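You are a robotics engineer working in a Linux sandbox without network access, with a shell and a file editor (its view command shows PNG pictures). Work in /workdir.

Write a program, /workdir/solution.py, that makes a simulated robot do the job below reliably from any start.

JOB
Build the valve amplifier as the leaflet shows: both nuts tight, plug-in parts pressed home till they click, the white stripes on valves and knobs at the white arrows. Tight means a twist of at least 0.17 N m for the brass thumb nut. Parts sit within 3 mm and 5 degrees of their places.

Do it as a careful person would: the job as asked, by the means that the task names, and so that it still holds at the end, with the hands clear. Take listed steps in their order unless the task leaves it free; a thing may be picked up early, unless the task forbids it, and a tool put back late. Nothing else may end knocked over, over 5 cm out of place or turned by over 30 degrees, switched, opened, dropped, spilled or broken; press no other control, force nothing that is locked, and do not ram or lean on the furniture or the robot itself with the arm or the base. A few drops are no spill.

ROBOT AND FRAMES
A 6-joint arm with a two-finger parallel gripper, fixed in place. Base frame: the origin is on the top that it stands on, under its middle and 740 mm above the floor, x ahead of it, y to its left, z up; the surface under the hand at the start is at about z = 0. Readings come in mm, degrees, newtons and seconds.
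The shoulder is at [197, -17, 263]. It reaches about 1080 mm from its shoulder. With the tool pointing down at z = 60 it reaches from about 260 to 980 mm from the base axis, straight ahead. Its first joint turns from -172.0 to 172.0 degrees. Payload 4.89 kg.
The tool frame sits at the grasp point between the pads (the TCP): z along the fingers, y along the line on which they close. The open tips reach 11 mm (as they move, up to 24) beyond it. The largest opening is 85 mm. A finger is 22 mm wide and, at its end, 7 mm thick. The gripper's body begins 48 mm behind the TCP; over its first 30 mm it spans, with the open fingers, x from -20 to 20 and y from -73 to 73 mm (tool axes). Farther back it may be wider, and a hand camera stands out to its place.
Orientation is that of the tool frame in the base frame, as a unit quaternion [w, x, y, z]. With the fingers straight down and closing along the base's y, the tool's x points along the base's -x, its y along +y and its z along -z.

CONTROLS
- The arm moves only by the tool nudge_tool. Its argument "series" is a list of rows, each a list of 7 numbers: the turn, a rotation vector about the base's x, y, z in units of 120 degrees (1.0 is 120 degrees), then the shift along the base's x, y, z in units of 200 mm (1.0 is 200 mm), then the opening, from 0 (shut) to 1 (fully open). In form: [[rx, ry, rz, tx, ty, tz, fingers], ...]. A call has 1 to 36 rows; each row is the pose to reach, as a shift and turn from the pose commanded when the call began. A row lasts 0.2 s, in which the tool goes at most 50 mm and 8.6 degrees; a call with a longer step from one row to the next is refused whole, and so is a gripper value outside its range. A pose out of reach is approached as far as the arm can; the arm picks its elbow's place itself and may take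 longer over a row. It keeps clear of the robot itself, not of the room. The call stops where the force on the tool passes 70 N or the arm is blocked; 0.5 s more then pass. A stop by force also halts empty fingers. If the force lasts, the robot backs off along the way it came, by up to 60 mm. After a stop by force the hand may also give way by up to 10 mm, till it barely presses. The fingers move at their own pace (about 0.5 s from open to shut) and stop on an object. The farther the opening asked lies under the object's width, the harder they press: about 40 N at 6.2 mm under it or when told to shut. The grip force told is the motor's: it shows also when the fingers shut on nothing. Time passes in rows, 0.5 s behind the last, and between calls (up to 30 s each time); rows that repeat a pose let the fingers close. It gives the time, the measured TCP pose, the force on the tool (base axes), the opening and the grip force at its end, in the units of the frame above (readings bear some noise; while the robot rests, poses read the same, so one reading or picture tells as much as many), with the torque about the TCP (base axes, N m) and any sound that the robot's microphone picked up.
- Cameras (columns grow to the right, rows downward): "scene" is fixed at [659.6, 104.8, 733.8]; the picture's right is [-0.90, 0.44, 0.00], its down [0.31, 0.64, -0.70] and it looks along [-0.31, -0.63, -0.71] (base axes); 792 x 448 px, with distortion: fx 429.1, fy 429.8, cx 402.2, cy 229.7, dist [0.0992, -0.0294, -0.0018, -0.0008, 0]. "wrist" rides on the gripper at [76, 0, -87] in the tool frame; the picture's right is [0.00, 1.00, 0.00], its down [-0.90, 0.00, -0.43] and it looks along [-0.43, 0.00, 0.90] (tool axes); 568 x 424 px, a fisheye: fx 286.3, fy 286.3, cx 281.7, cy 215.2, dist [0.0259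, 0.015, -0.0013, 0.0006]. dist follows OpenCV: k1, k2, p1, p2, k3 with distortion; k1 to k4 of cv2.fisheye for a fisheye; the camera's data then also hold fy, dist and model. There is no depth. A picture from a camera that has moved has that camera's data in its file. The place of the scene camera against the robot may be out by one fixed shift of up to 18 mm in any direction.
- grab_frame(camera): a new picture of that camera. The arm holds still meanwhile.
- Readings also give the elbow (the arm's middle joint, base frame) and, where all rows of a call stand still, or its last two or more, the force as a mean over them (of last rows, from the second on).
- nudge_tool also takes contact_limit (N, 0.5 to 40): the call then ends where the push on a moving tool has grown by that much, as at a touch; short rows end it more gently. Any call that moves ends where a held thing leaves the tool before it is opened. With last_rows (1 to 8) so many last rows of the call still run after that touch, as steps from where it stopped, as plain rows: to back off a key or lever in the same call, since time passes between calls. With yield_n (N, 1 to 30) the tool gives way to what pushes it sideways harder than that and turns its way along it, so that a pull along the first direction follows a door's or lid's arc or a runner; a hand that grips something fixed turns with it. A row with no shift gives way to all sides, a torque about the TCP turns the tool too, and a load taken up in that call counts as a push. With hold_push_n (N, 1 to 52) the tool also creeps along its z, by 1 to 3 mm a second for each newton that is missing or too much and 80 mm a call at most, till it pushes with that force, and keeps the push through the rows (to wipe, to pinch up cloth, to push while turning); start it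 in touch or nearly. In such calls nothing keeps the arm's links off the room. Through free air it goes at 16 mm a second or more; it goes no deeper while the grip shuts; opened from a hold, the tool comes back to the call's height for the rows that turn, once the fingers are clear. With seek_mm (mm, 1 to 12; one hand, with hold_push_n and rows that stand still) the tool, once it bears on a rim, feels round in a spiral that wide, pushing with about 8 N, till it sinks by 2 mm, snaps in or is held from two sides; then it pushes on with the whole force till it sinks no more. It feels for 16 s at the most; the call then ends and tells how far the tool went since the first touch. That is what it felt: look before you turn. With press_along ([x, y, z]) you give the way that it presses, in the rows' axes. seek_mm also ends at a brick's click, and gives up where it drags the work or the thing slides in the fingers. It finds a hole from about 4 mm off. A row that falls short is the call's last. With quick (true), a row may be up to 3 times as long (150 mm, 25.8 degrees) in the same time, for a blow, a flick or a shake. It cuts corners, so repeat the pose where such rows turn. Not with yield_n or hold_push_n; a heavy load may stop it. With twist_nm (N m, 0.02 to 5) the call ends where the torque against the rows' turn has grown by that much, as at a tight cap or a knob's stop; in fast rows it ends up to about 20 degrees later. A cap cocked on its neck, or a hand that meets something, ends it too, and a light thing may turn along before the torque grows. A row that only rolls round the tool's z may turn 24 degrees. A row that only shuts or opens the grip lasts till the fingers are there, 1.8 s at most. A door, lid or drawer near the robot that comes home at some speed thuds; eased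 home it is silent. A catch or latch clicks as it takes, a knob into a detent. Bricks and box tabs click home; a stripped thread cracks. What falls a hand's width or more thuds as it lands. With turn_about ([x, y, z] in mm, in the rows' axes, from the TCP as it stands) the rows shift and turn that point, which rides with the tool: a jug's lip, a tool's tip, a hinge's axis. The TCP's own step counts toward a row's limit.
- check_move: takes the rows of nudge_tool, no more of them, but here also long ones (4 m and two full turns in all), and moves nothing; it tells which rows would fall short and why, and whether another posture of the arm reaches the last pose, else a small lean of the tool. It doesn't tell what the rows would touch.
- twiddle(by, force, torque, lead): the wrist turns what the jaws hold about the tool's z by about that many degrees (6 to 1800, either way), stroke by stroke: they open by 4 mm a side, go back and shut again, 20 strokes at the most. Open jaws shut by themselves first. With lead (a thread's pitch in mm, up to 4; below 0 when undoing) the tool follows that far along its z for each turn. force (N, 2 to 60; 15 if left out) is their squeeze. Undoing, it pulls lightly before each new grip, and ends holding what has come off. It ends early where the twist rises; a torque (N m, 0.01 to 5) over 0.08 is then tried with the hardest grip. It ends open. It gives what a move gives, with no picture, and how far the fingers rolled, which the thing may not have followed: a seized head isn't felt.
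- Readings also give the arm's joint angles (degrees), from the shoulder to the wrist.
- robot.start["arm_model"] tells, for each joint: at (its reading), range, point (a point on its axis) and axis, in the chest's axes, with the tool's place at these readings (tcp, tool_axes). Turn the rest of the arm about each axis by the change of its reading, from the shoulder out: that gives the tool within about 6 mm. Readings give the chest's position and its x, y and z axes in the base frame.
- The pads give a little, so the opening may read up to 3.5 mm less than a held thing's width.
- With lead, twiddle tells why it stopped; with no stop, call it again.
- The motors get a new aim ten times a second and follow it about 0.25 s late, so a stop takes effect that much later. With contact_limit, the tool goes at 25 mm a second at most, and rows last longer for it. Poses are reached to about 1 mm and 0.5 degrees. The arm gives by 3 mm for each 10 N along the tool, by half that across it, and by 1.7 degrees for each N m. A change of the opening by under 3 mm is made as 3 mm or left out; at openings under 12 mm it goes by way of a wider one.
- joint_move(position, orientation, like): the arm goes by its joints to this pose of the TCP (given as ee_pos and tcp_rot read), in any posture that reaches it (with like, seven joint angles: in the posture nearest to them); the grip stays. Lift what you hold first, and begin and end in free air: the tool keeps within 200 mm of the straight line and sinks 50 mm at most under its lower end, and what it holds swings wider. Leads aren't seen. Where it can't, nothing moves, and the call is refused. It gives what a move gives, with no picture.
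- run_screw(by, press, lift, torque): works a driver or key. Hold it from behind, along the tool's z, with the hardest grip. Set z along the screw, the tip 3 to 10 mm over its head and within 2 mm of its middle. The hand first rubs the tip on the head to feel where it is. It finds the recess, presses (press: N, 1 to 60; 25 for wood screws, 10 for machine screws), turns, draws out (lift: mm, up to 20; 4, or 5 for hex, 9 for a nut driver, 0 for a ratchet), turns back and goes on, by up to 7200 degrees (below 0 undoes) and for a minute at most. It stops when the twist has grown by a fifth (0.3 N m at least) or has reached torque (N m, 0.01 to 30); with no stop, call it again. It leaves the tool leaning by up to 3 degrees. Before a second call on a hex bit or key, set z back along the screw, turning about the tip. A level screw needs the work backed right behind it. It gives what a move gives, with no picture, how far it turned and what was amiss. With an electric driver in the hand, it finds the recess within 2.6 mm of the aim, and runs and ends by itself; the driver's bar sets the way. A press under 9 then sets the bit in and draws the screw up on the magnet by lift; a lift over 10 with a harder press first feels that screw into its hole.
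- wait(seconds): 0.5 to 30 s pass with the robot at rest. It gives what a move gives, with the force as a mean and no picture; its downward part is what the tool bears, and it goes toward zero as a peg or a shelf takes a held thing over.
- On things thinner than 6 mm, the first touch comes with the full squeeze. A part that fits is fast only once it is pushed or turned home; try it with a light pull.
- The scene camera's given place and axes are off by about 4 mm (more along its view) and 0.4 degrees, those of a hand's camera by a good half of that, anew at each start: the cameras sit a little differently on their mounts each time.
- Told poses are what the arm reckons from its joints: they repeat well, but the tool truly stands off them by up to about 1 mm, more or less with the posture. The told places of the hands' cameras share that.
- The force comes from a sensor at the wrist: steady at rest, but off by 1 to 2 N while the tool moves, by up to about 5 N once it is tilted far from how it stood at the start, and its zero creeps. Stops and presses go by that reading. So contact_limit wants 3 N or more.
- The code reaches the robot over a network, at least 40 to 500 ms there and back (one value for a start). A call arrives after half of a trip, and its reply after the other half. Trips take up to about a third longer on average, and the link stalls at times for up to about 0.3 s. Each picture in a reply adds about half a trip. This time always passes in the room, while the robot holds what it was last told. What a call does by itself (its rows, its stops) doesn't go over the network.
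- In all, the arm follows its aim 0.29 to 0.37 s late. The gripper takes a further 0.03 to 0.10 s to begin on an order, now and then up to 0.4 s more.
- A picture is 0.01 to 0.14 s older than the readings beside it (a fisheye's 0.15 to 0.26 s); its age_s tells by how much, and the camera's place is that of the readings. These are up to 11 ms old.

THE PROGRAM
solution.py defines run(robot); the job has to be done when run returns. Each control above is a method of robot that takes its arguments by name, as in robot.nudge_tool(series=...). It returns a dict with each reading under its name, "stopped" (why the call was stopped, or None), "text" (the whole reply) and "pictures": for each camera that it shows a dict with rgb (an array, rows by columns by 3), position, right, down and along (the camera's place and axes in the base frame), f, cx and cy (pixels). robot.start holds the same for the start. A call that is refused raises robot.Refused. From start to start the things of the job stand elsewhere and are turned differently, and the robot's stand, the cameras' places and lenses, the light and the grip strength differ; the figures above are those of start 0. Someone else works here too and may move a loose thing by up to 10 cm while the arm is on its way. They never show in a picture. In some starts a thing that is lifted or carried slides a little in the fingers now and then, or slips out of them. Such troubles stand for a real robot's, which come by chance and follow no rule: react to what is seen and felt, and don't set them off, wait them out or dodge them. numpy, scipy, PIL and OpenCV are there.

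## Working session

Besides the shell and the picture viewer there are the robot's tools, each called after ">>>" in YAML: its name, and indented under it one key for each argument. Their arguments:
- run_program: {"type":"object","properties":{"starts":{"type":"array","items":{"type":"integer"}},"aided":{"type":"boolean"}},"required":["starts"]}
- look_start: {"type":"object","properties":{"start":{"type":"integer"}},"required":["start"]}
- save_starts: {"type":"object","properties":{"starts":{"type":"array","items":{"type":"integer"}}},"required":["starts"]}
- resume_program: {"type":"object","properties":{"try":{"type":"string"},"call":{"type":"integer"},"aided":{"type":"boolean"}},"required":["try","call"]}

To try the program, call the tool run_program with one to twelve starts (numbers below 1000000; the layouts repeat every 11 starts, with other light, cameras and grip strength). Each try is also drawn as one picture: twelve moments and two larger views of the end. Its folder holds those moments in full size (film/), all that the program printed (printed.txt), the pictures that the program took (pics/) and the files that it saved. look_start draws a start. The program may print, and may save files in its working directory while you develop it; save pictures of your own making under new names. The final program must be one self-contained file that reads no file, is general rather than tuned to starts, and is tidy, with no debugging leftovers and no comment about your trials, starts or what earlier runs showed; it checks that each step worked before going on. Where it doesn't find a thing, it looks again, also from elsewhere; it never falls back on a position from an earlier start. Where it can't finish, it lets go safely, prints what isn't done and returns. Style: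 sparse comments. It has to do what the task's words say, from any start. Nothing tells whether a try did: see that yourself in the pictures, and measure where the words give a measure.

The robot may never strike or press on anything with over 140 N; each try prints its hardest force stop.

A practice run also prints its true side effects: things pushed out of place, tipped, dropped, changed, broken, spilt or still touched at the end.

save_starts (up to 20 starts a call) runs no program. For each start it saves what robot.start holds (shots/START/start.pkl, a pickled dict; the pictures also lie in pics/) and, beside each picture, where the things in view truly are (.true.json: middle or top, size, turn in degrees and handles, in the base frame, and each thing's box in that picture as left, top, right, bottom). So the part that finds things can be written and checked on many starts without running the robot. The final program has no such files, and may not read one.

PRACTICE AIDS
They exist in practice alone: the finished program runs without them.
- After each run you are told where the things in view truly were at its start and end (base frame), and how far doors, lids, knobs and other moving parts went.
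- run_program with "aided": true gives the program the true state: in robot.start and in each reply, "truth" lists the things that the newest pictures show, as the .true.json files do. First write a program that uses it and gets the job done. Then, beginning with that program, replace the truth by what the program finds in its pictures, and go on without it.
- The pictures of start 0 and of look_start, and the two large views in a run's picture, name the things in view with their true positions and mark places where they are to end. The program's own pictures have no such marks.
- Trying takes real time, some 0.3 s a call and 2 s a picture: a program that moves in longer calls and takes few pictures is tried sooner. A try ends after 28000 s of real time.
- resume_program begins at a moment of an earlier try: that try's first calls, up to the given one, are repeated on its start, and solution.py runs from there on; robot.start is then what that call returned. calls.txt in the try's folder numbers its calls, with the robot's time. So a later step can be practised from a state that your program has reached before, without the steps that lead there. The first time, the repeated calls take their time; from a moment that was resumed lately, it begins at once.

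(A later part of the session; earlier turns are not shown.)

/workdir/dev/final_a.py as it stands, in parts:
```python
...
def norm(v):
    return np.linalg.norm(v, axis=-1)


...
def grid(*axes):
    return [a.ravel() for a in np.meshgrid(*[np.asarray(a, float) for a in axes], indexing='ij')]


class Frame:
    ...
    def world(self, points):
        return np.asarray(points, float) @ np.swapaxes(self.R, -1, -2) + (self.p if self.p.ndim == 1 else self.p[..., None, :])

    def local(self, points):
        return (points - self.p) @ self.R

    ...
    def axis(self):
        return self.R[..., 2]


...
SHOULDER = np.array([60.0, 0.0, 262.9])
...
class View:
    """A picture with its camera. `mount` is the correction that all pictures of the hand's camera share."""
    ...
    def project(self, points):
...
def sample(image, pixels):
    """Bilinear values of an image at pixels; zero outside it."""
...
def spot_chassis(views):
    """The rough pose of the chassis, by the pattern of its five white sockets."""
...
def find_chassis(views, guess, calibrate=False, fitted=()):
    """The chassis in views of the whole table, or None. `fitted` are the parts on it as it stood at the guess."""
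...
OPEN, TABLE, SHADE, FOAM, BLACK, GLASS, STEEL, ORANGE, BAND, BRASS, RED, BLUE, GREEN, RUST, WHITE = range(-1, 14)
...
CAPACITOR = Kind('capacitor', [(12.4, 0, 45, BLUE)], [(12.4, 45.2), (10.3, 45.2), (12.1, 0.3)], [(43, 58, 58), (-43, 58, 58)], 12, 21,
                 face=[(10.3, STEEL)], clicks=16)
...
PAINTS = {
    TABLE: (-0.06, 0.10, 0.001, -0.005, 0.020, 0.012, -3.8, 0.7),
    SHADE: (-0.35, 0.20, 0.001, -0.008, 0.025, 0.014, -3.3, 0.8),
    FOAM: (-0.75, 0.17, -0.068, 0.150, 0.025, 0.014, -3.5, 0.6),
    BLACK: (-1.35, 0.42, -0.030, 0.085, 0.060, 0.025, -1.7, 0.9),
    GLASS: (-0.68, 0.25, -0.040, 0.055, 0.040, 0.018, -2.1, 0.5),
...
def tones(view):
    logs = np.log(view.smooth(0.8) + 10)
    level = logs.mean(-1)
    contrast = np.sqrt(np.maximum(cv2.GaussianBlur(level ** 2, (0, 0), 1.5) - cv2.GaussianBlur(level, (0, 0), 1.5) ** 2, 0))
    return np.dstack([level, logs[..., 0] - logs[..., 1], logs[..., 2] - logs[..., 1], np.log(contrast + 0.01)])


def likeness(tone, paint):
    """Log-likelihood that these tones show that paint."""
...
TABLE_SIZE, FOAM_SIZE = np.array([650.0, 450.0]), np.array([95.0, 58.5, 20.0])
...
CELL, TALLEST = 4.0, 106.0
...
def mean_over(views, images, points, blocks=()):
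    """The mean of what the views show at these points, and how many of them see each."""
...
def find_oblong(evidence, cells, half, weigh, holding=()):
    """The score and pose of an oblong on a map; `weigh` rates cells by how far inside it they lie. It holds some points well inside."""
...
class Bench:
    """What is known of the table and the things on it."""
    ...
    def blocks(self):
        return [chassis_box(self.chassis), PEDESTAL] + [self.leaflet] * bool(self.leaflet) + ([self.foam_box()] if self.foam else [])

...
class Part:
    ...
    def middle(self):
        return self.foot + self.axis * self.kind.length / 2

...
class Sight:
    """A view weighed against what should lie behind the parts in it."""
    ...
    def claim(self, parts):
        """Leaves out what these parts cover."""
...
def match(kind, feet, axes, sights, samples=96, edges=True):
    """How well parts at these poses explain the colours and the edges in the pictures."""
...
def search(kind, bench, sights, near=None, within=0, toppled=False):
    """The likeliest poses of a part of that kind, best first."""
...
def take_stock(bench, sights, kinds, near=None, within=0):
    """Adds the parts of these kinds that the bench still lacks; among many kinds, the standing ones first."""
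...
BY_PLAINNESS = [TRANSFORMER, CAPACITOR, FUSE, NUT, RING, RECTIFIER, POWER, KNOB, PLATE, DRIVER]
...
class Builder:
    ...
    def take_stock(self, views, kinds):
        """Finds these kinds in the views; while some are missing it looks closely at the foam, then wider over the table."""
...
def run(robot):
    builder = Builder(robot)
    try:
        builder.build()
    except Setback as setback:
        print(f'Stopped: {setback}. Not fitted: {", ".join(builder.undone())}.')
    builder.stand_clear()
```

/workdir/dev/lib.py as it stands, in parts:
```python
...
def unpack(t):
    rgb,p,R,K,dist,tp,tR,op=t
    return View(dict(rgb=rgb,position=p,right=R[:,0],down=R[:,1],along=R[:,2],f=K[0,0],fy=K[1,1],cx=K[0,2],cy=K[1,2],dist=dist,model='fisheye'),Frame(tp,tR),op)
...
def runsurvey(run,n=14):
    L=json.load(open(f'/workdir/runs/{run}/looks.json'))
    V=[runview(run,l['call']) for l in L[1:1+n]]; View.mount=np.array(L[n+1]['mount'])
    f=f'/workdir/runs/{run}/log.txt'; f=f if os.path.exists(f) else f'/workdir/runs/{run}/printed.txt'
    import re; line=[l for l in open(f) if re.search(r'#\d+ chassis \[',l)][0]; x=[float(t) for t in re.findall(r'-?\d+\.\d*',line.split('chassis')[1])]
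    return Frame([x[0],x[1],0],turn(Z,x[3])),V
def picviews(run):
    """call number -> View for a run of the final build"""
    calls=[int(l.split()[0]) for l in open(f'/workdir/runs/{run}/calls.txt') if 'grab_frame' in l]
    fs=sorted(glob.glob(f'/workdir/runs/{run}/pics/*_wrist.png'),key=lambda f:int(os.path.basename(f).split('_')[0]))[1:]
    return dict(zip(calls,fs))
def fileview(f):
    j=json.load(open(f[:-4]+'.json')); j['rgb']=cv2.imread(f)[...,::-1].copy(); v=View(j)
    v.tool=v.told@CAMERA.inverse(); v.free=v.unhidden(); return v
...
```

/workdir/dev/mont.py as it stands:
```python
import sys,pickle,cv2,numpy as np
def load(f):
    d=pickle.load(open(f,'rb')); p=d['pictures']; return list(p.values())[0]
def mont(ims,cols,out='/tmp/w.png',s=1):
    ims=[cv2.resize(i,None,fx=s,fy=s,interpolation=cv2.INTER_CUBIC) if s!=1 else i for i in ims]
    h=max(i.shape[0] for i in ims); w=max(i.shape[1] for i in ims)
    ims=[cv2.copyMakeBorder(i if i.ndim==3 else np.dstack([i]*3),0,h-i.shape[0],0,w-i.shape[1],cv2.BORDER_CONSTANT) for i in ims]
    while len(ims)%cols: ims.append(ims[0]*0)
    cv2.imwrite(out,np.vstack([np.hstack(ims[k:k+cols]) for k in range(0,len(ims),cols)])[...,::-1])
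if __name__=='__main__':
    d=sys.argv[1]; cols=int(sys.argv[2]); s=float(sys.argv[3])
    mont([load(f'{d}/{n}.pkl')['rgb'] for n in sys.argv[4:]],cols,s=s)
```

View /tmp/w.png

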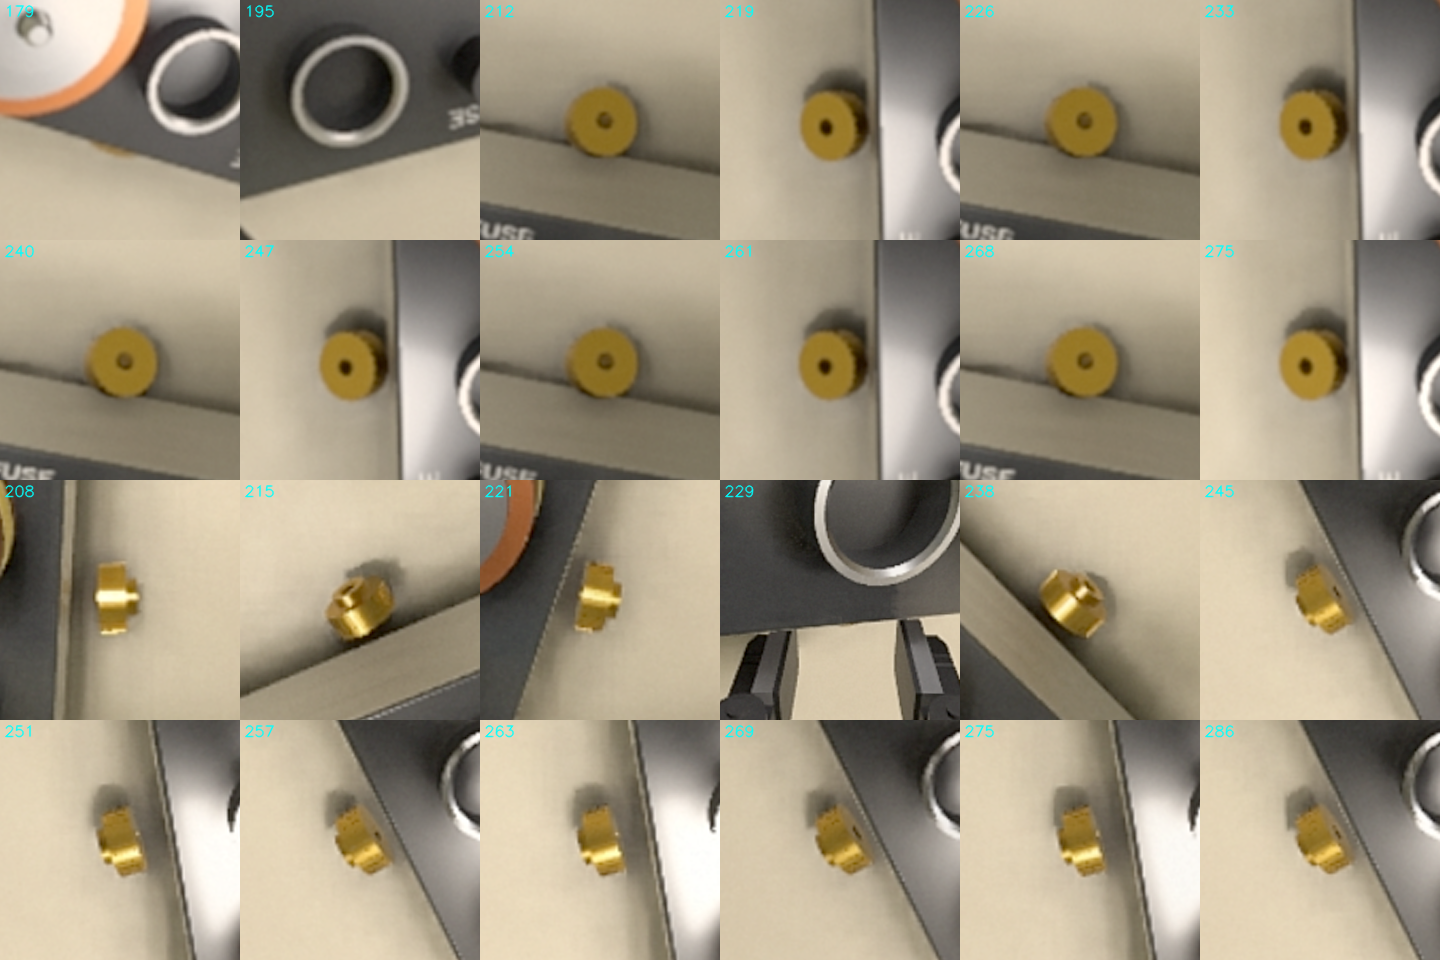

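```bash
cd /workdir && grep -h "SETBACK" runs/0*/log.txt runs/0*/printed.txt 2>/dev/null | grep "slipped\|moved" | sed 's/.*SETBACK //' | cut -d'|' -f1 | sort | uniq -c; grep -H "SETBACK.*\(slipped\|moved\)" runs/0*/log.txt runs/0*/printed.txt | cut -c1-100; cat > /tmp/s2.py <<'E'
exec(open('/workdir/dev/lib.py').read())
D=picviews('025_start105')
for c in sorted(D):
    if 90<c<680:
        v=fileview(D[c]); print(c,v.tool.p.round(),v.tool.axis.round(2),end=' | ')
E
python3 /tmp/s2.py
```

```text
      2 the chassis has been moved 
      3 the clamp plate has been moved 
      2 the clamp plate slipped out 
      1 the clamp plate slipped out clock: 193.8
      1 the damper ring slipped out 
      1 the fuse carrier has been moved 
      1 the knob slipped out
      1 the power valve slipped out 
      5 the ring transformer has been moved 
      2 the ring transformer slipped out 
      2 the thumb nut has been moved 
     10 the thumb nut slipped out 
      1 the thumb nut slipped out clock: 308.2
runs/017_start13/log.txt:334s #169 SETBACK the clamp plate has been moved | None [792.8  81.5  48.2]
runs/017_start3/log.txt:1078s #481 SETBACK the power valve slipped out | stopped in row 4: the held 
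runs/017_start3/log.txt:1360s #653 SETBACK the damper ring slipped out | stopped in row 5: the held 
runs/017_start6/log.txt:112s #50 SETBACK the ring transformer has been moved | None [ 219.2 -786.2  
runs/017_start6/log.txt:221s #109 SETBACK the ring transformer slipped out | stopped in row 6: the h
runs/017_start8/log.txt:118s #53 SETBACK the ring transformer has been moved | None [ 509.7 -751.5  
runs/019_start16/log.txt:477s #173 SETBACK the thumb nut slipped out | the twist at the wrist rose t
runs/019_start18/log.txt:536s #206 SETBACK the thumb nut slipped out | the twist at the wrist rose t
runs/019_start18/log.txt:634s #256 SETBACK the thumb nut slipped out | stopped in row 6: the held th
runs/019_start19/log.txt:443s #179 SETBACK the thumb nut slipped out | the twist at the wrist rose t
runs/019_start24/log.txt:470s #209 SETBACK the thumb nut slipped out | the twist at the wrist rose t
runs/020_start18/log.txt:329s #162 SETBACK the thumb nut slipped out | stopped in row 4: the held th
runs/020_start24/log.txt:107s #51 SETBACK the fuse carrier has been moved | None [ 12.3 259.5  53.5]
runs/021_start18/log.txt:332s #165 SETBACK the clamp plate slipped out | stopped in row 4: the held 
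runs/021_start18/log.txt:665s #275 SETBACK the thumb nut slipped out | stopped in row 6: the held th
runs/021_start19/log.txt:460s #193 SETBACK the thumb nut has been moved | None [ 342.6 -666.5   47.9
runs/021_start19/log.txt:1504s #713 SETBACK the chassis has been moved | None [ 456.9 -463.4  212.4]
runs/021_start19/log.txt:1558s #745 SETBACK the chassis has been moved | None [ 456.3 -464.   212.7]
runs/021_start24/log.txt:101s #50 SETBACK the ring transformer has been moved | None [572.7 148.4  5
runs/023_start26/log.txt:130s #52 SETBACK the ring transformer has been moved | None [ 199.2 -734.7 
runs/023_start33/log.txt:236s #128 SETBACK the clamp plate has been moved | None [ 111.1 -645.    44
runs/023_start34/log.txt:253s #114 SETBACK the clamp plate slipped out | stopped in row 4: the held 
runs/024_start31/log.txt:111s #50 SETBACK the ring transformer has been moved | None [ 222.  -709.9 
runs/013_start0/printed.txt:194s #105 SETBACK the clamp plate slipped out clock: 193.8
runs/013_start0/printed.txt:308s #180 SETBACK the thumb nut slipped out clock: 308.2
runs/015_start10/printed.txt:121s #57 SETBACK the ring transformer slipped out | stopped in row 4: t
runs/015_start10/printed.txt:557s #252 SETBACK the thumb nut slipped out | stopped in row 4: the hel
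runs/015_start3/printed.txt:487s #228 SETBACK the thumb nut has been moved | None [ 321.6 -634.6   4
runs/015_start3/printed.txt:527s #255 SETBACK the thumb nut slipped out | stopped in row 5: the held
runs/015_start3/printed.txt:568s #281 SETBACK the thumb nut slipped out | stopped in row 5: the held
runs/015_start8/printed.txt:180s #103 SETBACK the clamp plate has been moved | None [ 306.6 -734.   
runs/016_start0/printed.txt:255s #114 SETBACK the knob slipped out
96 [  98. -916.  184.] [-0.   -0.07 -1.  ] | 98 [ 158. -914.  174.] [-0.24 -0.14 -0.96] | 102 [  98. -943.   48.] [ 0.   -0.17 -0.99] | 112 [ 190. -453.  158.] [ 0.   -0.16 -0.99] | 114 [ 190. -452.  144.] [ 0.01 -0.17 -0.99] | 123 [ 423. -834.  173.] [ 0.14 -0.23 -0.96] | 125 [ 492. -834.  173.] [-0.14 -0.24 -0.96] | 129 [ 455. -882.   52.] [ 0.1  -0.36 -0.93] | 140 [ 442. -616.   48.] [ 0.09 -0.36 -0.93] | 146 [ 434. -588.  184.] [ 0.02 -0.07 -1.  ] | 148 [ 501. -651.  173.] [-0.23  0.14 -0.96] | 152 [ 441. -617.   45.] [-0. -0. -1.] | 165 [ 431. -577.  201.] [ 0.02 -0.06 -1.  ] | 167 [ 420. -698.  188.] [ 0.07  0.26 -0.96] | 170 [ 525. -617.  188.] [-0.27 -0.01 -0.96] | 172 [ 499. -638.  184.] [-0.07  0.02 -1.  ] | 174 [ 435. -570.  173.] [ 0.14 -0.24 -0.96] | 176 [ 419. -677.  173.] [ 0.19  0.2  -0.96] | 180 [ 510. -618.   39.] [-0.87 -0.24 -0.44] | 192 [ 447. -600.   46.] [-0.19 -0.69 -0.7 ] | 198 [ 459. -558.  202.] [-0.02 -0.07 -1.  ] | 200 [ 389. -658.  187.] [ 0.19  0.19 -0.96] | 202 [ 448. -682.  188.] [ 0.    0.28 -0.96] | 204 [ 446. -635.  184.] [ 0.    0.07 -1.  ] | 206 [ 398. -554.  174.] [ 0.2  -0.19 -0.96] | 210 [ 446. -603.   44.] [ 0.  0. -1.] | 220 [ 194. -664.  156.] [-0.  0. -1.] | 222 [ 194. -664.  143.] [-0.  0. -1.] | 231 [ 309. -830.  185.] [ 0.01 -0.06 -1.  ] | 233 [ 251. -879.  174.]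 [ 0.26  0.07 -0.96] | 237 [ 317. -861.   48.] [-0. -0. -1.] | 247 [ 190. -454.  158.] [-0.01 -0.   -1.  ] | 249 [ 190. -454.  143.] [ 0.  0. -1.] | 261 [ 484. -684.  185.] [ 0.04 -0.06 -1.  ] | 263 [ 528. -729.  185.] [-0.06  0.04 -1.  ] | 267 [ 499. -712.   47.] [-0.  0. -1.] | 277 [ 194. -664.  158.] [ 0. -0. -1.] | 279 [ 194. -664.  143.] [ 0. -0. -1.] | 291 [ 417. -497.  140.] [ 0.06 -0.03 -1.  ] | 293 [ 434. -502.  141.] [-0.07 -0.   -1.  ] | 297 [ 425. -501.   62.] [ 0.    0.01 -1.  ] | 307 [ 178. -560.  177.] [ 0. -0. -1.] | 309 [ 178. -559.  127.] [ 0. -0. -1.] | 320 [ 228. -270.  149.] [-0.05 -0.05 -1.  ] | 323 [ 190. -294.  144.] [ 0.24  0.14 -0.96] | 325 [ 219. -299.  142.] [ 0.02  0.06 -1.  ] | 327 [ 200. -356.  189.] [ 0.07  0.26 -0.96] | 330 [ 294. -235.  188.] [-0.24 -0.14 -0.96] | 332 [ 301. -298.  189.] [-0.27  0.08 -0.96] | 334 [ 209. -915.  148.] [-0.01 -0.06 -1.  ] | 336 [ 173. -917.  144.] [ 0.26 -0.07 -0.96] | 340 [ 206. -917.   80.] [ 0.   -0.18 -0.98] | 350 [ 183. -515.  181.] [ 0.   -0.17 -0.99] | 352 [ 183. -515.  128.] [-0.   -0.18 -0.98] | 363 [ 304. -189.  178.] [-0.26 -0.07 -0.96] | 365 [ 273. -265.  178.] [-0.14  0.24 -0.96] | 367 [ 310. -135.  160.] [-0.34 -0.33 -0.88] | 369 [ 262. -210.  139.] [-0.17  0.05 -0.98] | 371 [ 221. -272.  177.] [ 0.07  0.26 -0.96] | 374 [ 305. -189.  176.] [-0.26 -0.07 -0.96] | 376 [ 303. -224.  177.] [-0.27  0.07 -0.96] | 378 [ 257. -222.  138.] [-0.13  0.13 -0.98] | 380 [ 220. -273.  175.] [ 0.07  0.27 -0.96] | 383 [ 303. -189.  175.] [-0.26 -0.07 -0.96] | 385 [ 304. -223.  178.] [-0.26  0.08 -0.96] | 387 [ 310. -135.  158.] [-0.33 -0.34 -0.88] | 391 [ 238. -228.   60.] [ 0.03  0.44 -0.9 ] | 399 [ 303. -189.  178.] [-0.27 -0.06 -0.96] | 401 [ 271. -265.  177.] [-0.14  0.24 -0.96] | 403 [ 311. -135.  160.] [-0.33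 -0.33 -0.88] | 406 [ 225. -235.  138.] [ 0.14  0.23 -0.96] | 411 [ 237. -231.   64.] [ 0.05  0.66 -0.75] | 419 [ 303. -189.  177.] [-0.26 -0.07 -0.96] | 421 [ 271. -265.  177.] [-0.14  0.24 -0.96] | 423 [ 310. -133.  160.] [-0.34 -0.33 -0.88] | 425 [ 261. -209.  138.] [-0.17  0.05 -0.98] | 429 [ 237. -213.   67.] [ 0.04  0.5  -0.87] | 437 [ 219. -271.  176.] [ 0.07  0.27 -0.96] | 440 [ 303. -188.  176.] [-0.26 -0.07 -0.96] | 442 [ 304. -223.  179.] [-0.27  0.07 -0.96] | 444 [ 310. -134.  157.] [-0.33 -0.33 -0.88] | 448 [ 252. -217.   58.] [-0.24  0.21 -0.95] | 456 [ 305. -188.  177.] [-0.26 -0.07 -0.96] | 458 [ 272. -265.  179.] [-0.14  0.24 -0.96] | 460 [ 311. -133.  160.] [-0.33 -0.33 -0.88] | 463 [ 261. -210.  140.] [-0.17  0.04 -0.99] | 467 [ 250. -222.   62.] [-0.2   0.45 -0.87] | 475 [ 304. -188.  178.] [-0.26 -0.07 -0.96] | 477 [ 271. -265.  178.] [-0.14  0.24 -0.96] | 479 [ 310. -133.  159.] [-0.33 -0.33 -0.88] | 484 [ 243. -226.   60.] [-0.08  0.46 -0.88] | 489 [ 221. -272.  176.] [ 0.07  0.27 -0.96] | 492 [ 305. -187.  177.] [-0.26 -0.07 -0.96] | 494 [ 305. -223.  177.] [-0.27  0.07 -0.96] | 496 [ 309. -133.  155.] [-0.33 -0.33 -0.88] | 504 [ 305. -188.  178.] [-0.26 -0.07 -0.96] | 506 [ 274. -265.  177.] [-0.14  0.24 -0.96] | 509 [ 257. -220.  139.] [-0.13  0.12 -0.98] | 511 [ 187. -295.  160.] [ 0.23  0.41 -0.88] | 513 [ 218. -286.  188.] [ 0.07  0.26 -0.96] | 516 [ 320. -184.  187.] [-0.26 -0.07 -0.96] | 518 [ 320. -228.  188.] [-0.26  0.07 -0.96] | 520 [ 171. -353.  141.] [-0.05  0.04 -1.  ] | 522 [ 166. -337.  141.] [-0.02 -0.06 -1.  ] | 525 [ 123. -383.  143.] [ 0.19  0.19 -0.96] | 527 [ 153. -388.  202.] [ 0.02  0.07 -1.  ] | 530 [ 236. -306.  189.] [-0.24 -0.14 -0.96] | 532 [ 223. -406.  188.] [-0.19  0.19 -0.96] | 534 [ 219. -286.  149.] [-0.06  0.05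 -1.  ] | 536 [ 236. -255.  143.] [-0.19 -0.19 -0.96] | 539 [ 213. -285.  140.] [ 0.07 -0.   -1.  ] | 541 [ 216. -292.  140.] [ 0.05  0.05 -1.  ] | 543 [ 153. -338.  188.] [ 0.2   0.2  -0.96] | 546 [ 283. -238.  188.] [-0.24 -0.14 -0.96] | 548 [ 283. -321.  188.] [-0.24  0.14 -0.96] | 550 [ 206. -307.  144.] [-0.05  0.05 -1.  ] | 552 [ 200. -291.  144.] [-0.   -0.07 -1.  ] | 554 [ 189. -300.  144.] [ 0.23  0.13 -0.96] | 556 [ 178. -337.  201.] [ 0.04  0.06 -1.  ] | 559 [ 271. -259.  188.] [-0.24 -0.14 -0.96] | 561 [ 258. -359.  188.] [-0.19  0.19 -0.96] | 563 [ 219. -368.  138.] [-0.03  0.06 -1.  ] | 565 [ 213. -350.  137.] [ 0.   -0.07 -1.  ] | 567 [ 179. -359.  138.] [ 0.27 -0.   -0.96] | 569 [ 233. -345.  137.] [-0.04 -0.05 -1.  ] | 571 [ 244. -329.  200.] [-0.05 -0.05 -1.  ] | 574 [ 155. -418.  188.] [ 0.19  0.19 -0.96] | 576 [ 171. -360.  202.] [ 0.07  0.   -1.  ] | 578 [ 132. -311.  144.] [ 0.14  0.23 -0.96] | 582 [ 174. -305.  144.] [-0.19  0.19 -0.96] | 584 [ 255. -278.  172.] [-0.47 -0.   -0.88] | 586 [ 191. -353.  188.] [-0.13  0.23 -0.96] | 588 [ 253. -340.  167.] [-0.4   0.24 -0.88] | 590 [ 191. -353.  188.] [-0.14  0.23 -0.96] | 592 [ 226. -283.  138.] [-0.03  0.06 -1.  ] | 594 [ 223. -266.  138.] [-0.02 -0.07 -1.  ] | 596 [ 211. -280.  138.] [ 0.07 -0.   -1.  ] | 598 [ 170. -368.  162.] [ 0.24  0.4  -0.89] | 600 [ 179. -347.  188.] [ 0.14  0.24 -0.96] | 603 [ 294. -233.  188.] [-0.24 -0.14 -0.96] | 605 [ 293. -316.  188.] [-0.24  0.14 -0.96] | 607 [ 242. -286.  137.] [-0.05  0.04 -1.  ] | 609 [ 232. -269.  137.] [ 0.02 -0.07 -1.  ] | 611 [ 213. -283.  140.] [ 0.07  0.01 -1.  ] | 613 [ 223. -320.  201.] [ 0.02  0.06 -1.  ] | 616 [ 307. -238.  188.] [-0.23 -0.13 -0.96] | 618 [ 293. -338.  188.] [-0.2   0.19 -0.96] | 620 [ 178. -365.  140.] [-0.04  0.06 -1.  ]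 | 622 [ 173. -347.  140.] [-0.   -0.07 -1.  ] | 625 [ 137. -379.  138.] [ 0.14  0.23 -0.96] | 627 [ 152. -394.  202.] [ 0.03  0.06 -1.  ] | 630 [ 245. -315.  189.] [-0.23 -0.14 -0.96] | 632 [ 231. -415.  188.] [-0.19  0.19 -0.96] | 634 [  62. -679.  345.] [-0.  0. -1.] | 636 [  62. -618.  345.] [ 0.01 -0.   -1.  ] | 638 [  62. -497.  346.] [-0. -0. -1.] | 640 [   2. -798.  345.] [ 0.  0. -1.] | 642 [ 361. -798.  345.] [-0.01 -0.   -1.  ] | 644 [ 542. -678.  345.] [-0.01  0.   -1.  ] | 646 [ 482. -558.  345.] [ 0. -0. -1.] | 648 [ 302. -558.  345.] [-0.    0.01 -1.  ] | 650 [ 421. -379.  345.] [ 0. -0. -1.] | 652 [ 482. -378.  345.] [-0.   -0.01 -1.  ] | 654 [ 361. -558.  345.] [ 0. -0. -1.] | 656 [  62. -678.  346.] [ 0. -0. -1.] | 658 [  61. -498.  345.] [-0.  0. -1.] | 660 [ 422. -258.  346.] [ 0.  0. -1.] | 662 [ 297. -197.  180.] [-0.27 -0.   -0.96] | 664 [ 262. -256.  180.] [-0.14  0.24 -0.96] | 666 [ 310. -136.  158.] [-0.33 -0.33 -0.88] | 669 [ 221. -273.  177.] [ 0.07  0.26 -0.96] | 671 [ 207. -277.  188.] [ 0.07  0.26 -0.96] | 674 [ 311. -197.  188.] [-0.27 -0.   -0.96] | 676 [ 313. -111.  167.] [-0.33 -0.33 -0.88] | 678 [ 422. -258.  345.] [ 0.01 -0.   -1.  ] | 
```

View /workdir/runs/025_start105/film.png

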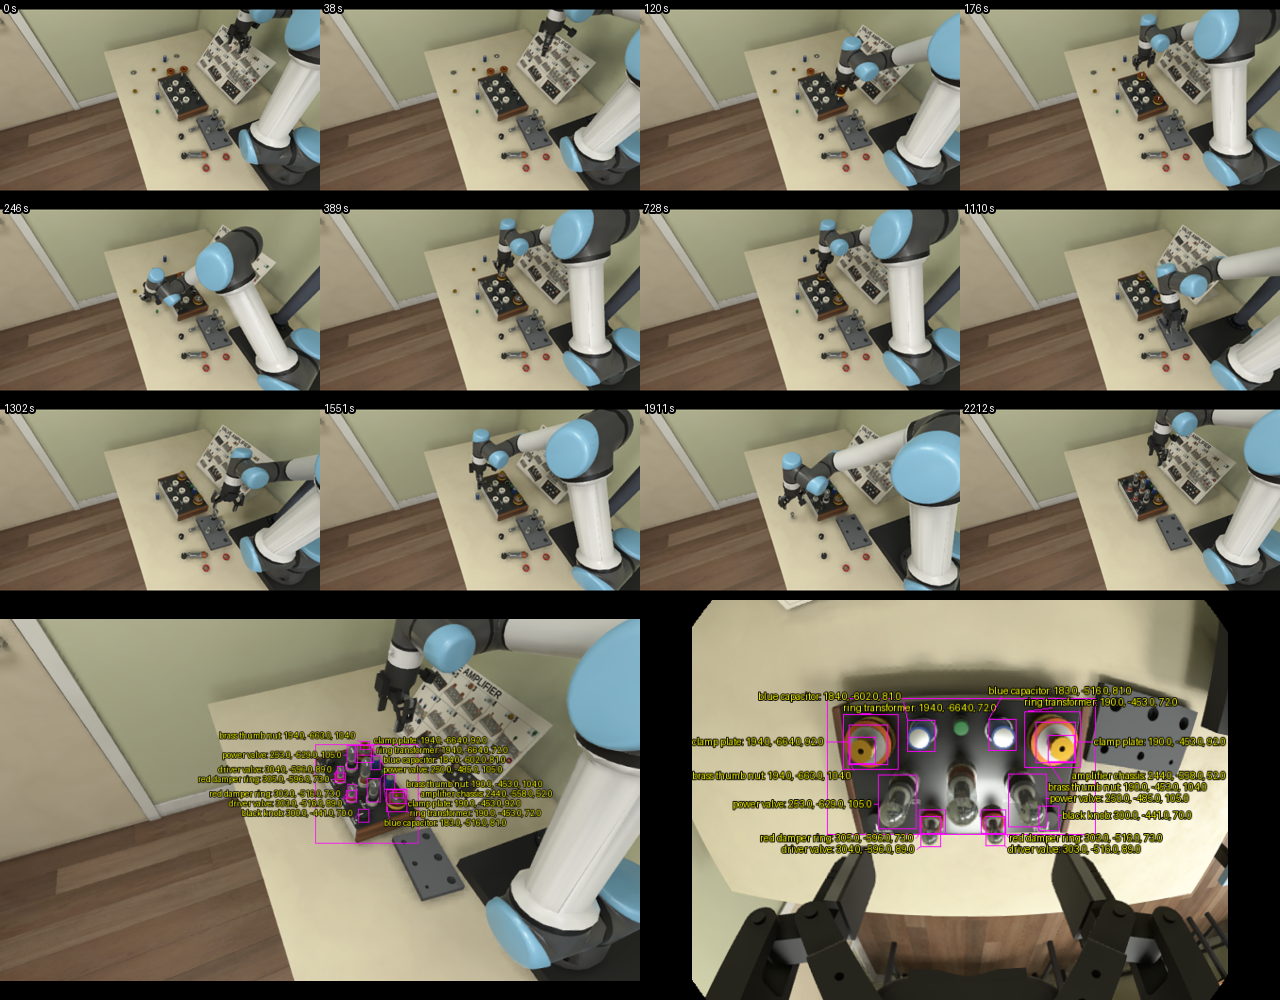

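```bash
cd /workdir && cat >> dev/lib.py <<'E'
def finalsurvey(run):
    D=picviews(run); cs=sorted(D); View.mount=np.zeros(6); V=[fileview(D[c]) for c in cs[1:15]]
    g=spot_chassis(V[:7]); ch=find_chassis(V,g,True); return ch,V,D
E
cat > /tmp/s3.py <<'E'
exec(open('/workdir/dev/lib.py').read())
log=lambda *a:None
ch,V,D=finalsurvey('025_start105'); b=Bench(ch,V); print(ch.p,b.tone,b.foam and b.foam.p)
S=[Sight(v,b) for v in V]; take_stock(b,S,BY_PLAINNESS)
for p in b.parts: print(p.kind.name[:5],p.middle.round(1),p.axis.round(2),round(p.score,2))
pickle.dump((b,View.mount),open('/tmp/b105.pkl','wb'))
for s in S: s.claim([])
for p in search(CAPACITOR,b,S): print(p.middle.round(1),p.axis.round(2),round(p.score,2),match(CAPACITOR,p.foot[None],p.axis[None],S))
ims=[V[i].rgb for i in (0,8,9)]+[fileview(D[c]).rgb for c in (320,363,391)]
mont([cv2.resize(i,None,fx=.85,fy=.85) for i in ims],3)
E
python3 /tmp/s3.py
```

```text
[ 242.2  -557.71    0.  ] [ 5.44  0.03 -0.16  0.  ] None
ring  [ 123.5 -770.9   14. ] [0. 0. 1.] 5.66
ring  [ 218.4 -786.1   14. ] [0. 0. 1.] 5.26
capac [ 222.1 -276.6   22.5] [0. 0. 1.] 2.43
fuse  [ 424.8 -501.6   13.9] [0. 0. 1.] 5.42
thumb [ 500.1 -712.     7. ] [0. 0. 1.] 6.2
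thumb [ 317.7 -861.1    7. ] [0. 0. 1.] 5.64
dampe [ 319.7 -118.3    6. ] [0. 0. 1.] 5.61
dampe [ 200.  -130.8    6. ] [0. 0. 1.] 5.23
recti [ 328.6 -185.1   14.8] [ 0.93 -0.36  0.01] 4.01
power [ 146.2 -338.9   46.2] [0. 0. 1.] 4.09
power [ 152.2 -270.5   46.2] [0. 0. 1.] 3.77
knob [ 359.8 -308.5    9. ] [0. 0. 1.] 6.51
knob [ 391.4 -208.1    9. ] [0. 0. 1.] 6.34
clamp [ 458.5 -893.     5.5] [0. 0. 1.] 4.57
clamp [  98.8 -947.8    5.5] [0. 0. 1.] 4.78
drive [ 278.3 -323.1   10.1] [ 1.    0.04 -0.02] 4.5
drive [ 135.  -303.6   14.3] [-0.1  -0.99  0.09] 4.34
capac [ 383.4 -606.4   22.5] [0. 0. 1.] 4.64
[ 206.7 -925.8   22.5] [0. 0. 1.] 5.66 (array([1.55]), array([1.32]))
[ 222.1 -276.6   22.5] [0. 0. 1.] 2.43 (array([1.63]), array([0.22]))
[ 217.4 -298.5   22.5] [0. 0. 1.] 2.16 (array([1.45]), array([0.24]))
[ 219.6 -265.3   22.5] [0. 0. 1.] 2.13 (array([1.42]), array([0.25]))
[ 201.5 -277.    22.5] [0. 0. 1.] 2.01 (array([1.33]), array([0.25]))
[ 193.2 -298.    22.5] [0. 0. 1.] 1.98 (array([1.24]), array([0.22]))
[ 157.6 -303.5   22.5] [0. 0. 1.] 1.86 (array([0.85]), array([0.31]))
[ 196.8 -262.3   22.5] [0. 0. 1.] 1.61 (array([1.04]), array([0.18]))
```

View /tmp/w.png

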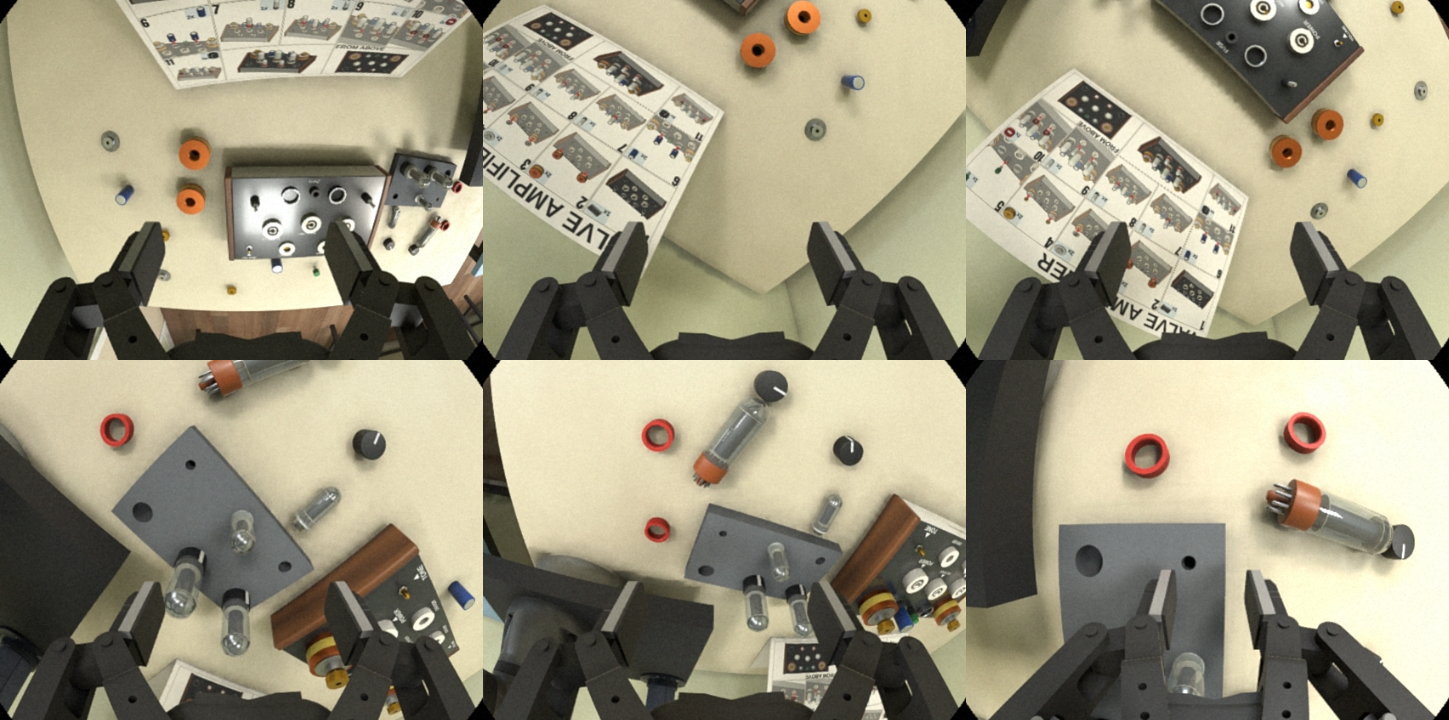

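```bash
cd /workdir && cat > /tmp/s4.py <<'E'
exec(open('/workdir/dev/lib.py').read())
log=lambda *a:None
import multiprocessing as mp
def one(run):
    if run.startswith('025'): ch,V,D=finalsurvey(run)
    else: ch,V=runsurvey(run)
    b=Bench(ch,V)
    pickle.dump((b,View.mount,[(v.rgb,v.told.p,v.told.R,v.K,v.dist,v.tool.p,v.tool.R,v.opening) for v in V]),open(f'/tmp/sv_{run}.pkl','wb'))
    return run,b.foam and b.foam.p.round(),b.table.local(SHOULDER).round(),bool(b.leaflet)
runs=[os.path.basename(r) for r in sorted(glob.glob('/workdir/runs/02[1345]_*'))]
cv2.setNumThreads(1)
with mp.Pool(2) as P:
    for r in P.imap(one,runs): print(*r,flush=True)
E
timeout 570 python3 /tmp/s4.py
```

```text
021_start16 [ 271. -265.    0.] [549. 148. 263.] True
021_start18 [710. 399.   0.] [-458.  116.  263.] True
021_start19 [ 220. -207.    0.] [499. 150. 263.] True
021_start24 [266. 304.   0.] [-492. -210.  263.] True
023_start25 [ 177. -215.    0.] [500.  51. 263.] True
023_start26 [ 174. -266.    0.] [549.  51. 263.] True
023_start33 [ 220. -268.    0.] [553.  98. 263.] True
023_start34 [ 276. -258.    0.] [550. 151. 263.] True
024_start28 [ 187. -275.    0.] [549.  98. 263.] True
024_start31 [ 300. -272.    0.] [552. 150. 263.] True
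024_start32 [ 273. -266.    0.] [549. 150. 263.] True
024_start44 [ 220. -267.    0.] [549.  99. 263.] True
025_start100 [ 275. -259.    0.] [551. 149. 263.] True
025_start101 [264. 304.   0.] [-487. -210.  263.] True
025_start102 [ 176. -215.    0.] [500.  50. 263.] True
025_start103 [ 175. -267.    0.] [550.  51. 263.] True
025_start104 [ 274. -266.    0.] [550. 150. 263.] True
025_start105 None [550. 100. 263.] True
025_start106 [709. 399.   0.] [-457.  116.  263.] True
025_start107 [ 219. -205.    0.] [497. 149. 263.] True
025_start108 [ 299. -272.    0.] [552. 149. 263.] True
025_start109 [ 272. -266.    0.] [549. 149. 263.] True
025_start110 [ 221. -267.    0.] [550.  99. 263.] True
```

```bash
cd /workdir && cat >> dev/lib.py <<'E'
def saved(run):
    b,m,V=pickle.load(open(f'/tmp/sv_{run}.pkl','rb')); View.mount=m; return b,[unpack(t) for t in V]
RUNS=[os.path.basename(f)[3:-4] for f in sorted(glob.glob('/tmp/sv_*.pkl'))]
E
cat > /tmp/s5.py <<'E'
exec(open('/workdir/dev/lib.py').read())
log=lambda *a:None
ims=[]
for run in RUNS:
    b,V=saved(run)
    F=b.foam or saved('024_start28')[0].foam; b,V=saved(run); b.foam=None
    x,y=grid(np.arange(-85,86,5.),np.arange(-50,51,5.)); P=F.world(np.c_[x,y,20+0*x])
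    T=[]; tn=[tones(v)-b.tone for v in V]
    for v,t in zip(V,tn):
        ok=mean_over([v],[v.free],P,b.blocks())[1]>0.9
        if ok.sum()>200: T.append(np.median(sample(t,v.project(P[ok])),0))
    paints=[np.uint8(np.argmax([likeness(t,p) for p in PAINTS]+[np.full_like(t[...,0],3)],0)) for t in tn]
    share,seen=mean_over(V,(np.float32(p==FOAM) for p in paints),b.cells+20*Z,b.blocks())
    ev=np.where(seen>0.5,share*(b.margin>0)*(seen>1.5)-0.35,0.05)
    score,f=find_oblong(ev,b.cells,FOAM_SIZE[:2]-3,lambda d:np.clip(d/CELL+0.5,0,1))
    print(run,len(T),np.median(T,0),'min',np.min(T,0)[:3],'max',np.max(T,0)[:3],'score',round(score/(FOAM_SIZE[0]*FOAM_SIZE[1]/16),2),(f.p-F.p).round())
    if run[-3:] in ('105','t28','106'):
        print(np.array(T))
        r,c=np.unravel_index(norm(b.cells-F.p).argmin(),ev.shape); ims.append(cv2.resize(np.dstack([np.uint8(255*(ev[r-50:r+50,c-50:c+50]+0.35))]*3),(400,400),interpolation=0))
mont(ims,3)
E
python3 /tmp/s5.py
```

```text
021_start16 7 [-0.67 -0.04  0.15 -3.43] min [-0.73 -0.04  0.13] max [-0.58 -0.03  0.15] score 1.15 [ 0. -0.  0.]
021_start18 11 [-0.7  -0.07  0.16 -3.14] min [-0.83 -0.07  0.14] max [-0.64 -0.07  0.16] score 1.18 [ 0. -0.  0.]
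021_start19 6 [-0.67 -0.06  0.15 -3.09] min [-0.75 -0.07  0.15] max [-0.63 -0.06  0.16] score 1.43 [0. 0. 0.]
021_start24 7 [-0.67 -0.07  0.16 -3.65] min [-0.75 -0.07  0.16] max [-0.6  -0.07  0.17] score 1.62 [0. 0. 0.]
023_start25 7 [-0.62 -0.08  0.17 -3.46] min [-0.69 -0.08  0.17] max [-0.61 -0.07  0.17] score 1.4 [-0.  0.  0.]
023_start26 7 [-0.63 -0.06  0.16 -3.05] min [-0.73 -0.06  0.16] max [-0.62 -0.05  0.16] score 1.35 [ 0. -0.  0.]
023_start33 10 [-0.61 -0.07  0.17 -3.59] min [-0.74 -0.07  0.16] max [-0.52 -0.07  0.17] score 1.56 [0. 0. 0.]
023_start34 9 [-0.65 -0.06  0.15 -3.36] min [-0.79 -0.06  0.15] max [-0.58 -0.06  0.16] score 1.4 [0. 0. 0.]
024_start28 8 [-0.74 -0.06  0.16 -3.28] min [-0.84 -0.06  0.15] max [-0.65 -0.06  0.16] score 1.32 [0. 0. 0.]
[[-0.65 -0.06  0.16 -3.28]
 [-0.84 -0.06  0.16 -3.7 ]
 [-0.75 -0.06  0.16 -3.08]
 [-0.73 -0.06  0.16 -3.49]
 [-0.7  -0.06  0.15 -2.59]
 [-0.77 -0.06  0.16 -3.17]
 [-0.67 -0.06  0.16 -3.51]
 [-0.75 -0.06  0.15 -3.29]]
024_start31 8 [-0.61 -0.07  0.16 -3.6 ] min [-0.78 -0.07  0.15] max [-0.54 -0.06  0.16] score 1.54 [-0. -0.  0.]
024_start32 8 [-0.69 -0.06  0.16 -3.42] min [-0.8  -0.06  0.15] max [-0.59 -0.06  0.16] score 1.55 [-0. -0.  0.]
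024_start44 6 [-0.65 -0.07  0.17 -3.34] min [-0.67 -0.07  0.16] max [-0.51 -0.07  0.17] score 1.57 [0. 0. 0.]
025_start100 8 [-0.66 -0.07  0.16 -3.22] min [-0.8  -0.07  0.16] max [-0.62 -0.07  0.16] score 1.34 [0. 0. 0.]
025_start101 9 [-0.67 -0.07  0.16 -3.57] min [-0.81 -0.07  0.16] max [-0.61 -0.06  0.16] score 1.54 [0. 0. 0.]
025_start102 7 [-0.68 -0.07  0.17 -3.34] min [-0.72 -0.07  0.16] max [-0.54 -0.07  0.17] score 1.36 [0. 0. 0.]
025_start103 8 [-0.67 -0.07  0.17 -3.11] min [-0.73 -0.07  0.16] max [-0.6  -0.06  0.17] score 1.4 [0. 0. 0.]
025_start104 7 [-0.63 -0.07  0.15 -3.23] min [-0.7  -0.07  0.14] max [-0.59 -0.06  0.16] score 1.27 [ 0. -0.  0.]
025_start105 7 [-0.69 -0.05  0.14 -3.04] min [-0.83 -0.06  0.13] max [-0.68 -0.05  0.15] score 0.97 [ 1. -1.  0.]
[[-0.69 -0.05  0.13 -2.2 ]
 [-0.7  -0.06  0.14 -3.04]
 [-0.69 -0.06  0.15 -3.44]
 [-0.83 -0.05  0.14 -3.29]
 [-0.76 -0.05  0.14 -2.68]
 [-0.68 -0.05  0.14 -3.16]
 [-0.68 -0.05  0.14 -2.77]]
025_start106 11 [-0.66 -0.07  0.16 -2.78] min [-0.78 -0.07  0.08] max [-0.61 -0.06  0.16] score 1.22 [ 0. -0.  0.]
[[-0.64 -0.07  0.16 -2.74]
 [-0.69 -0.07  0.16 -2.92]
 [-0.68 -0.07  0.16 -3.66]
 [-0.61 -0.07  0.16 -3.75]
 [-0.66 -0.07  0.16 -3.46]
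 [-0.63 -0.07  0.16 -3.04]
 [-0.73 -0.06  0.12 -2.09]
 [-0.78 -0.06  0.08 -2.18]
 [-0.62 -0.07  0.16 -2.78]
 [-0.65 -0.07  0.16 -2.41]
 [-0.78 -0.07  0.15 -2.35]]
025_start107 8 [-0.68 -0.06  0.16 -3.33] min [-0.85 -0.07  0.16] max [-0.59 -0.06  0.16] score 1.5 [0. 0. 0.]
025_start108 8 [-0.61 -0.07  0.17 -3.58] min [-0.67 -0.07  0.16] max [-0.52 -0.07  0.17] score 1.64 [-0.  0.  0.]
025_start109 9 [-0.67 -0.07  0.16 -3.23] min [-0.91 -0.07  0.15] max [-0.61 -0.07  0.16] score 1.51 [0. 0. 0.]
025_start110 8 [-0.62 -0.07  0.17 -3.39] min [-0.78 -0.07  0.16] max [-0.57 -0.07  0.17] score 1.48 [-0.  0.  0.]
```

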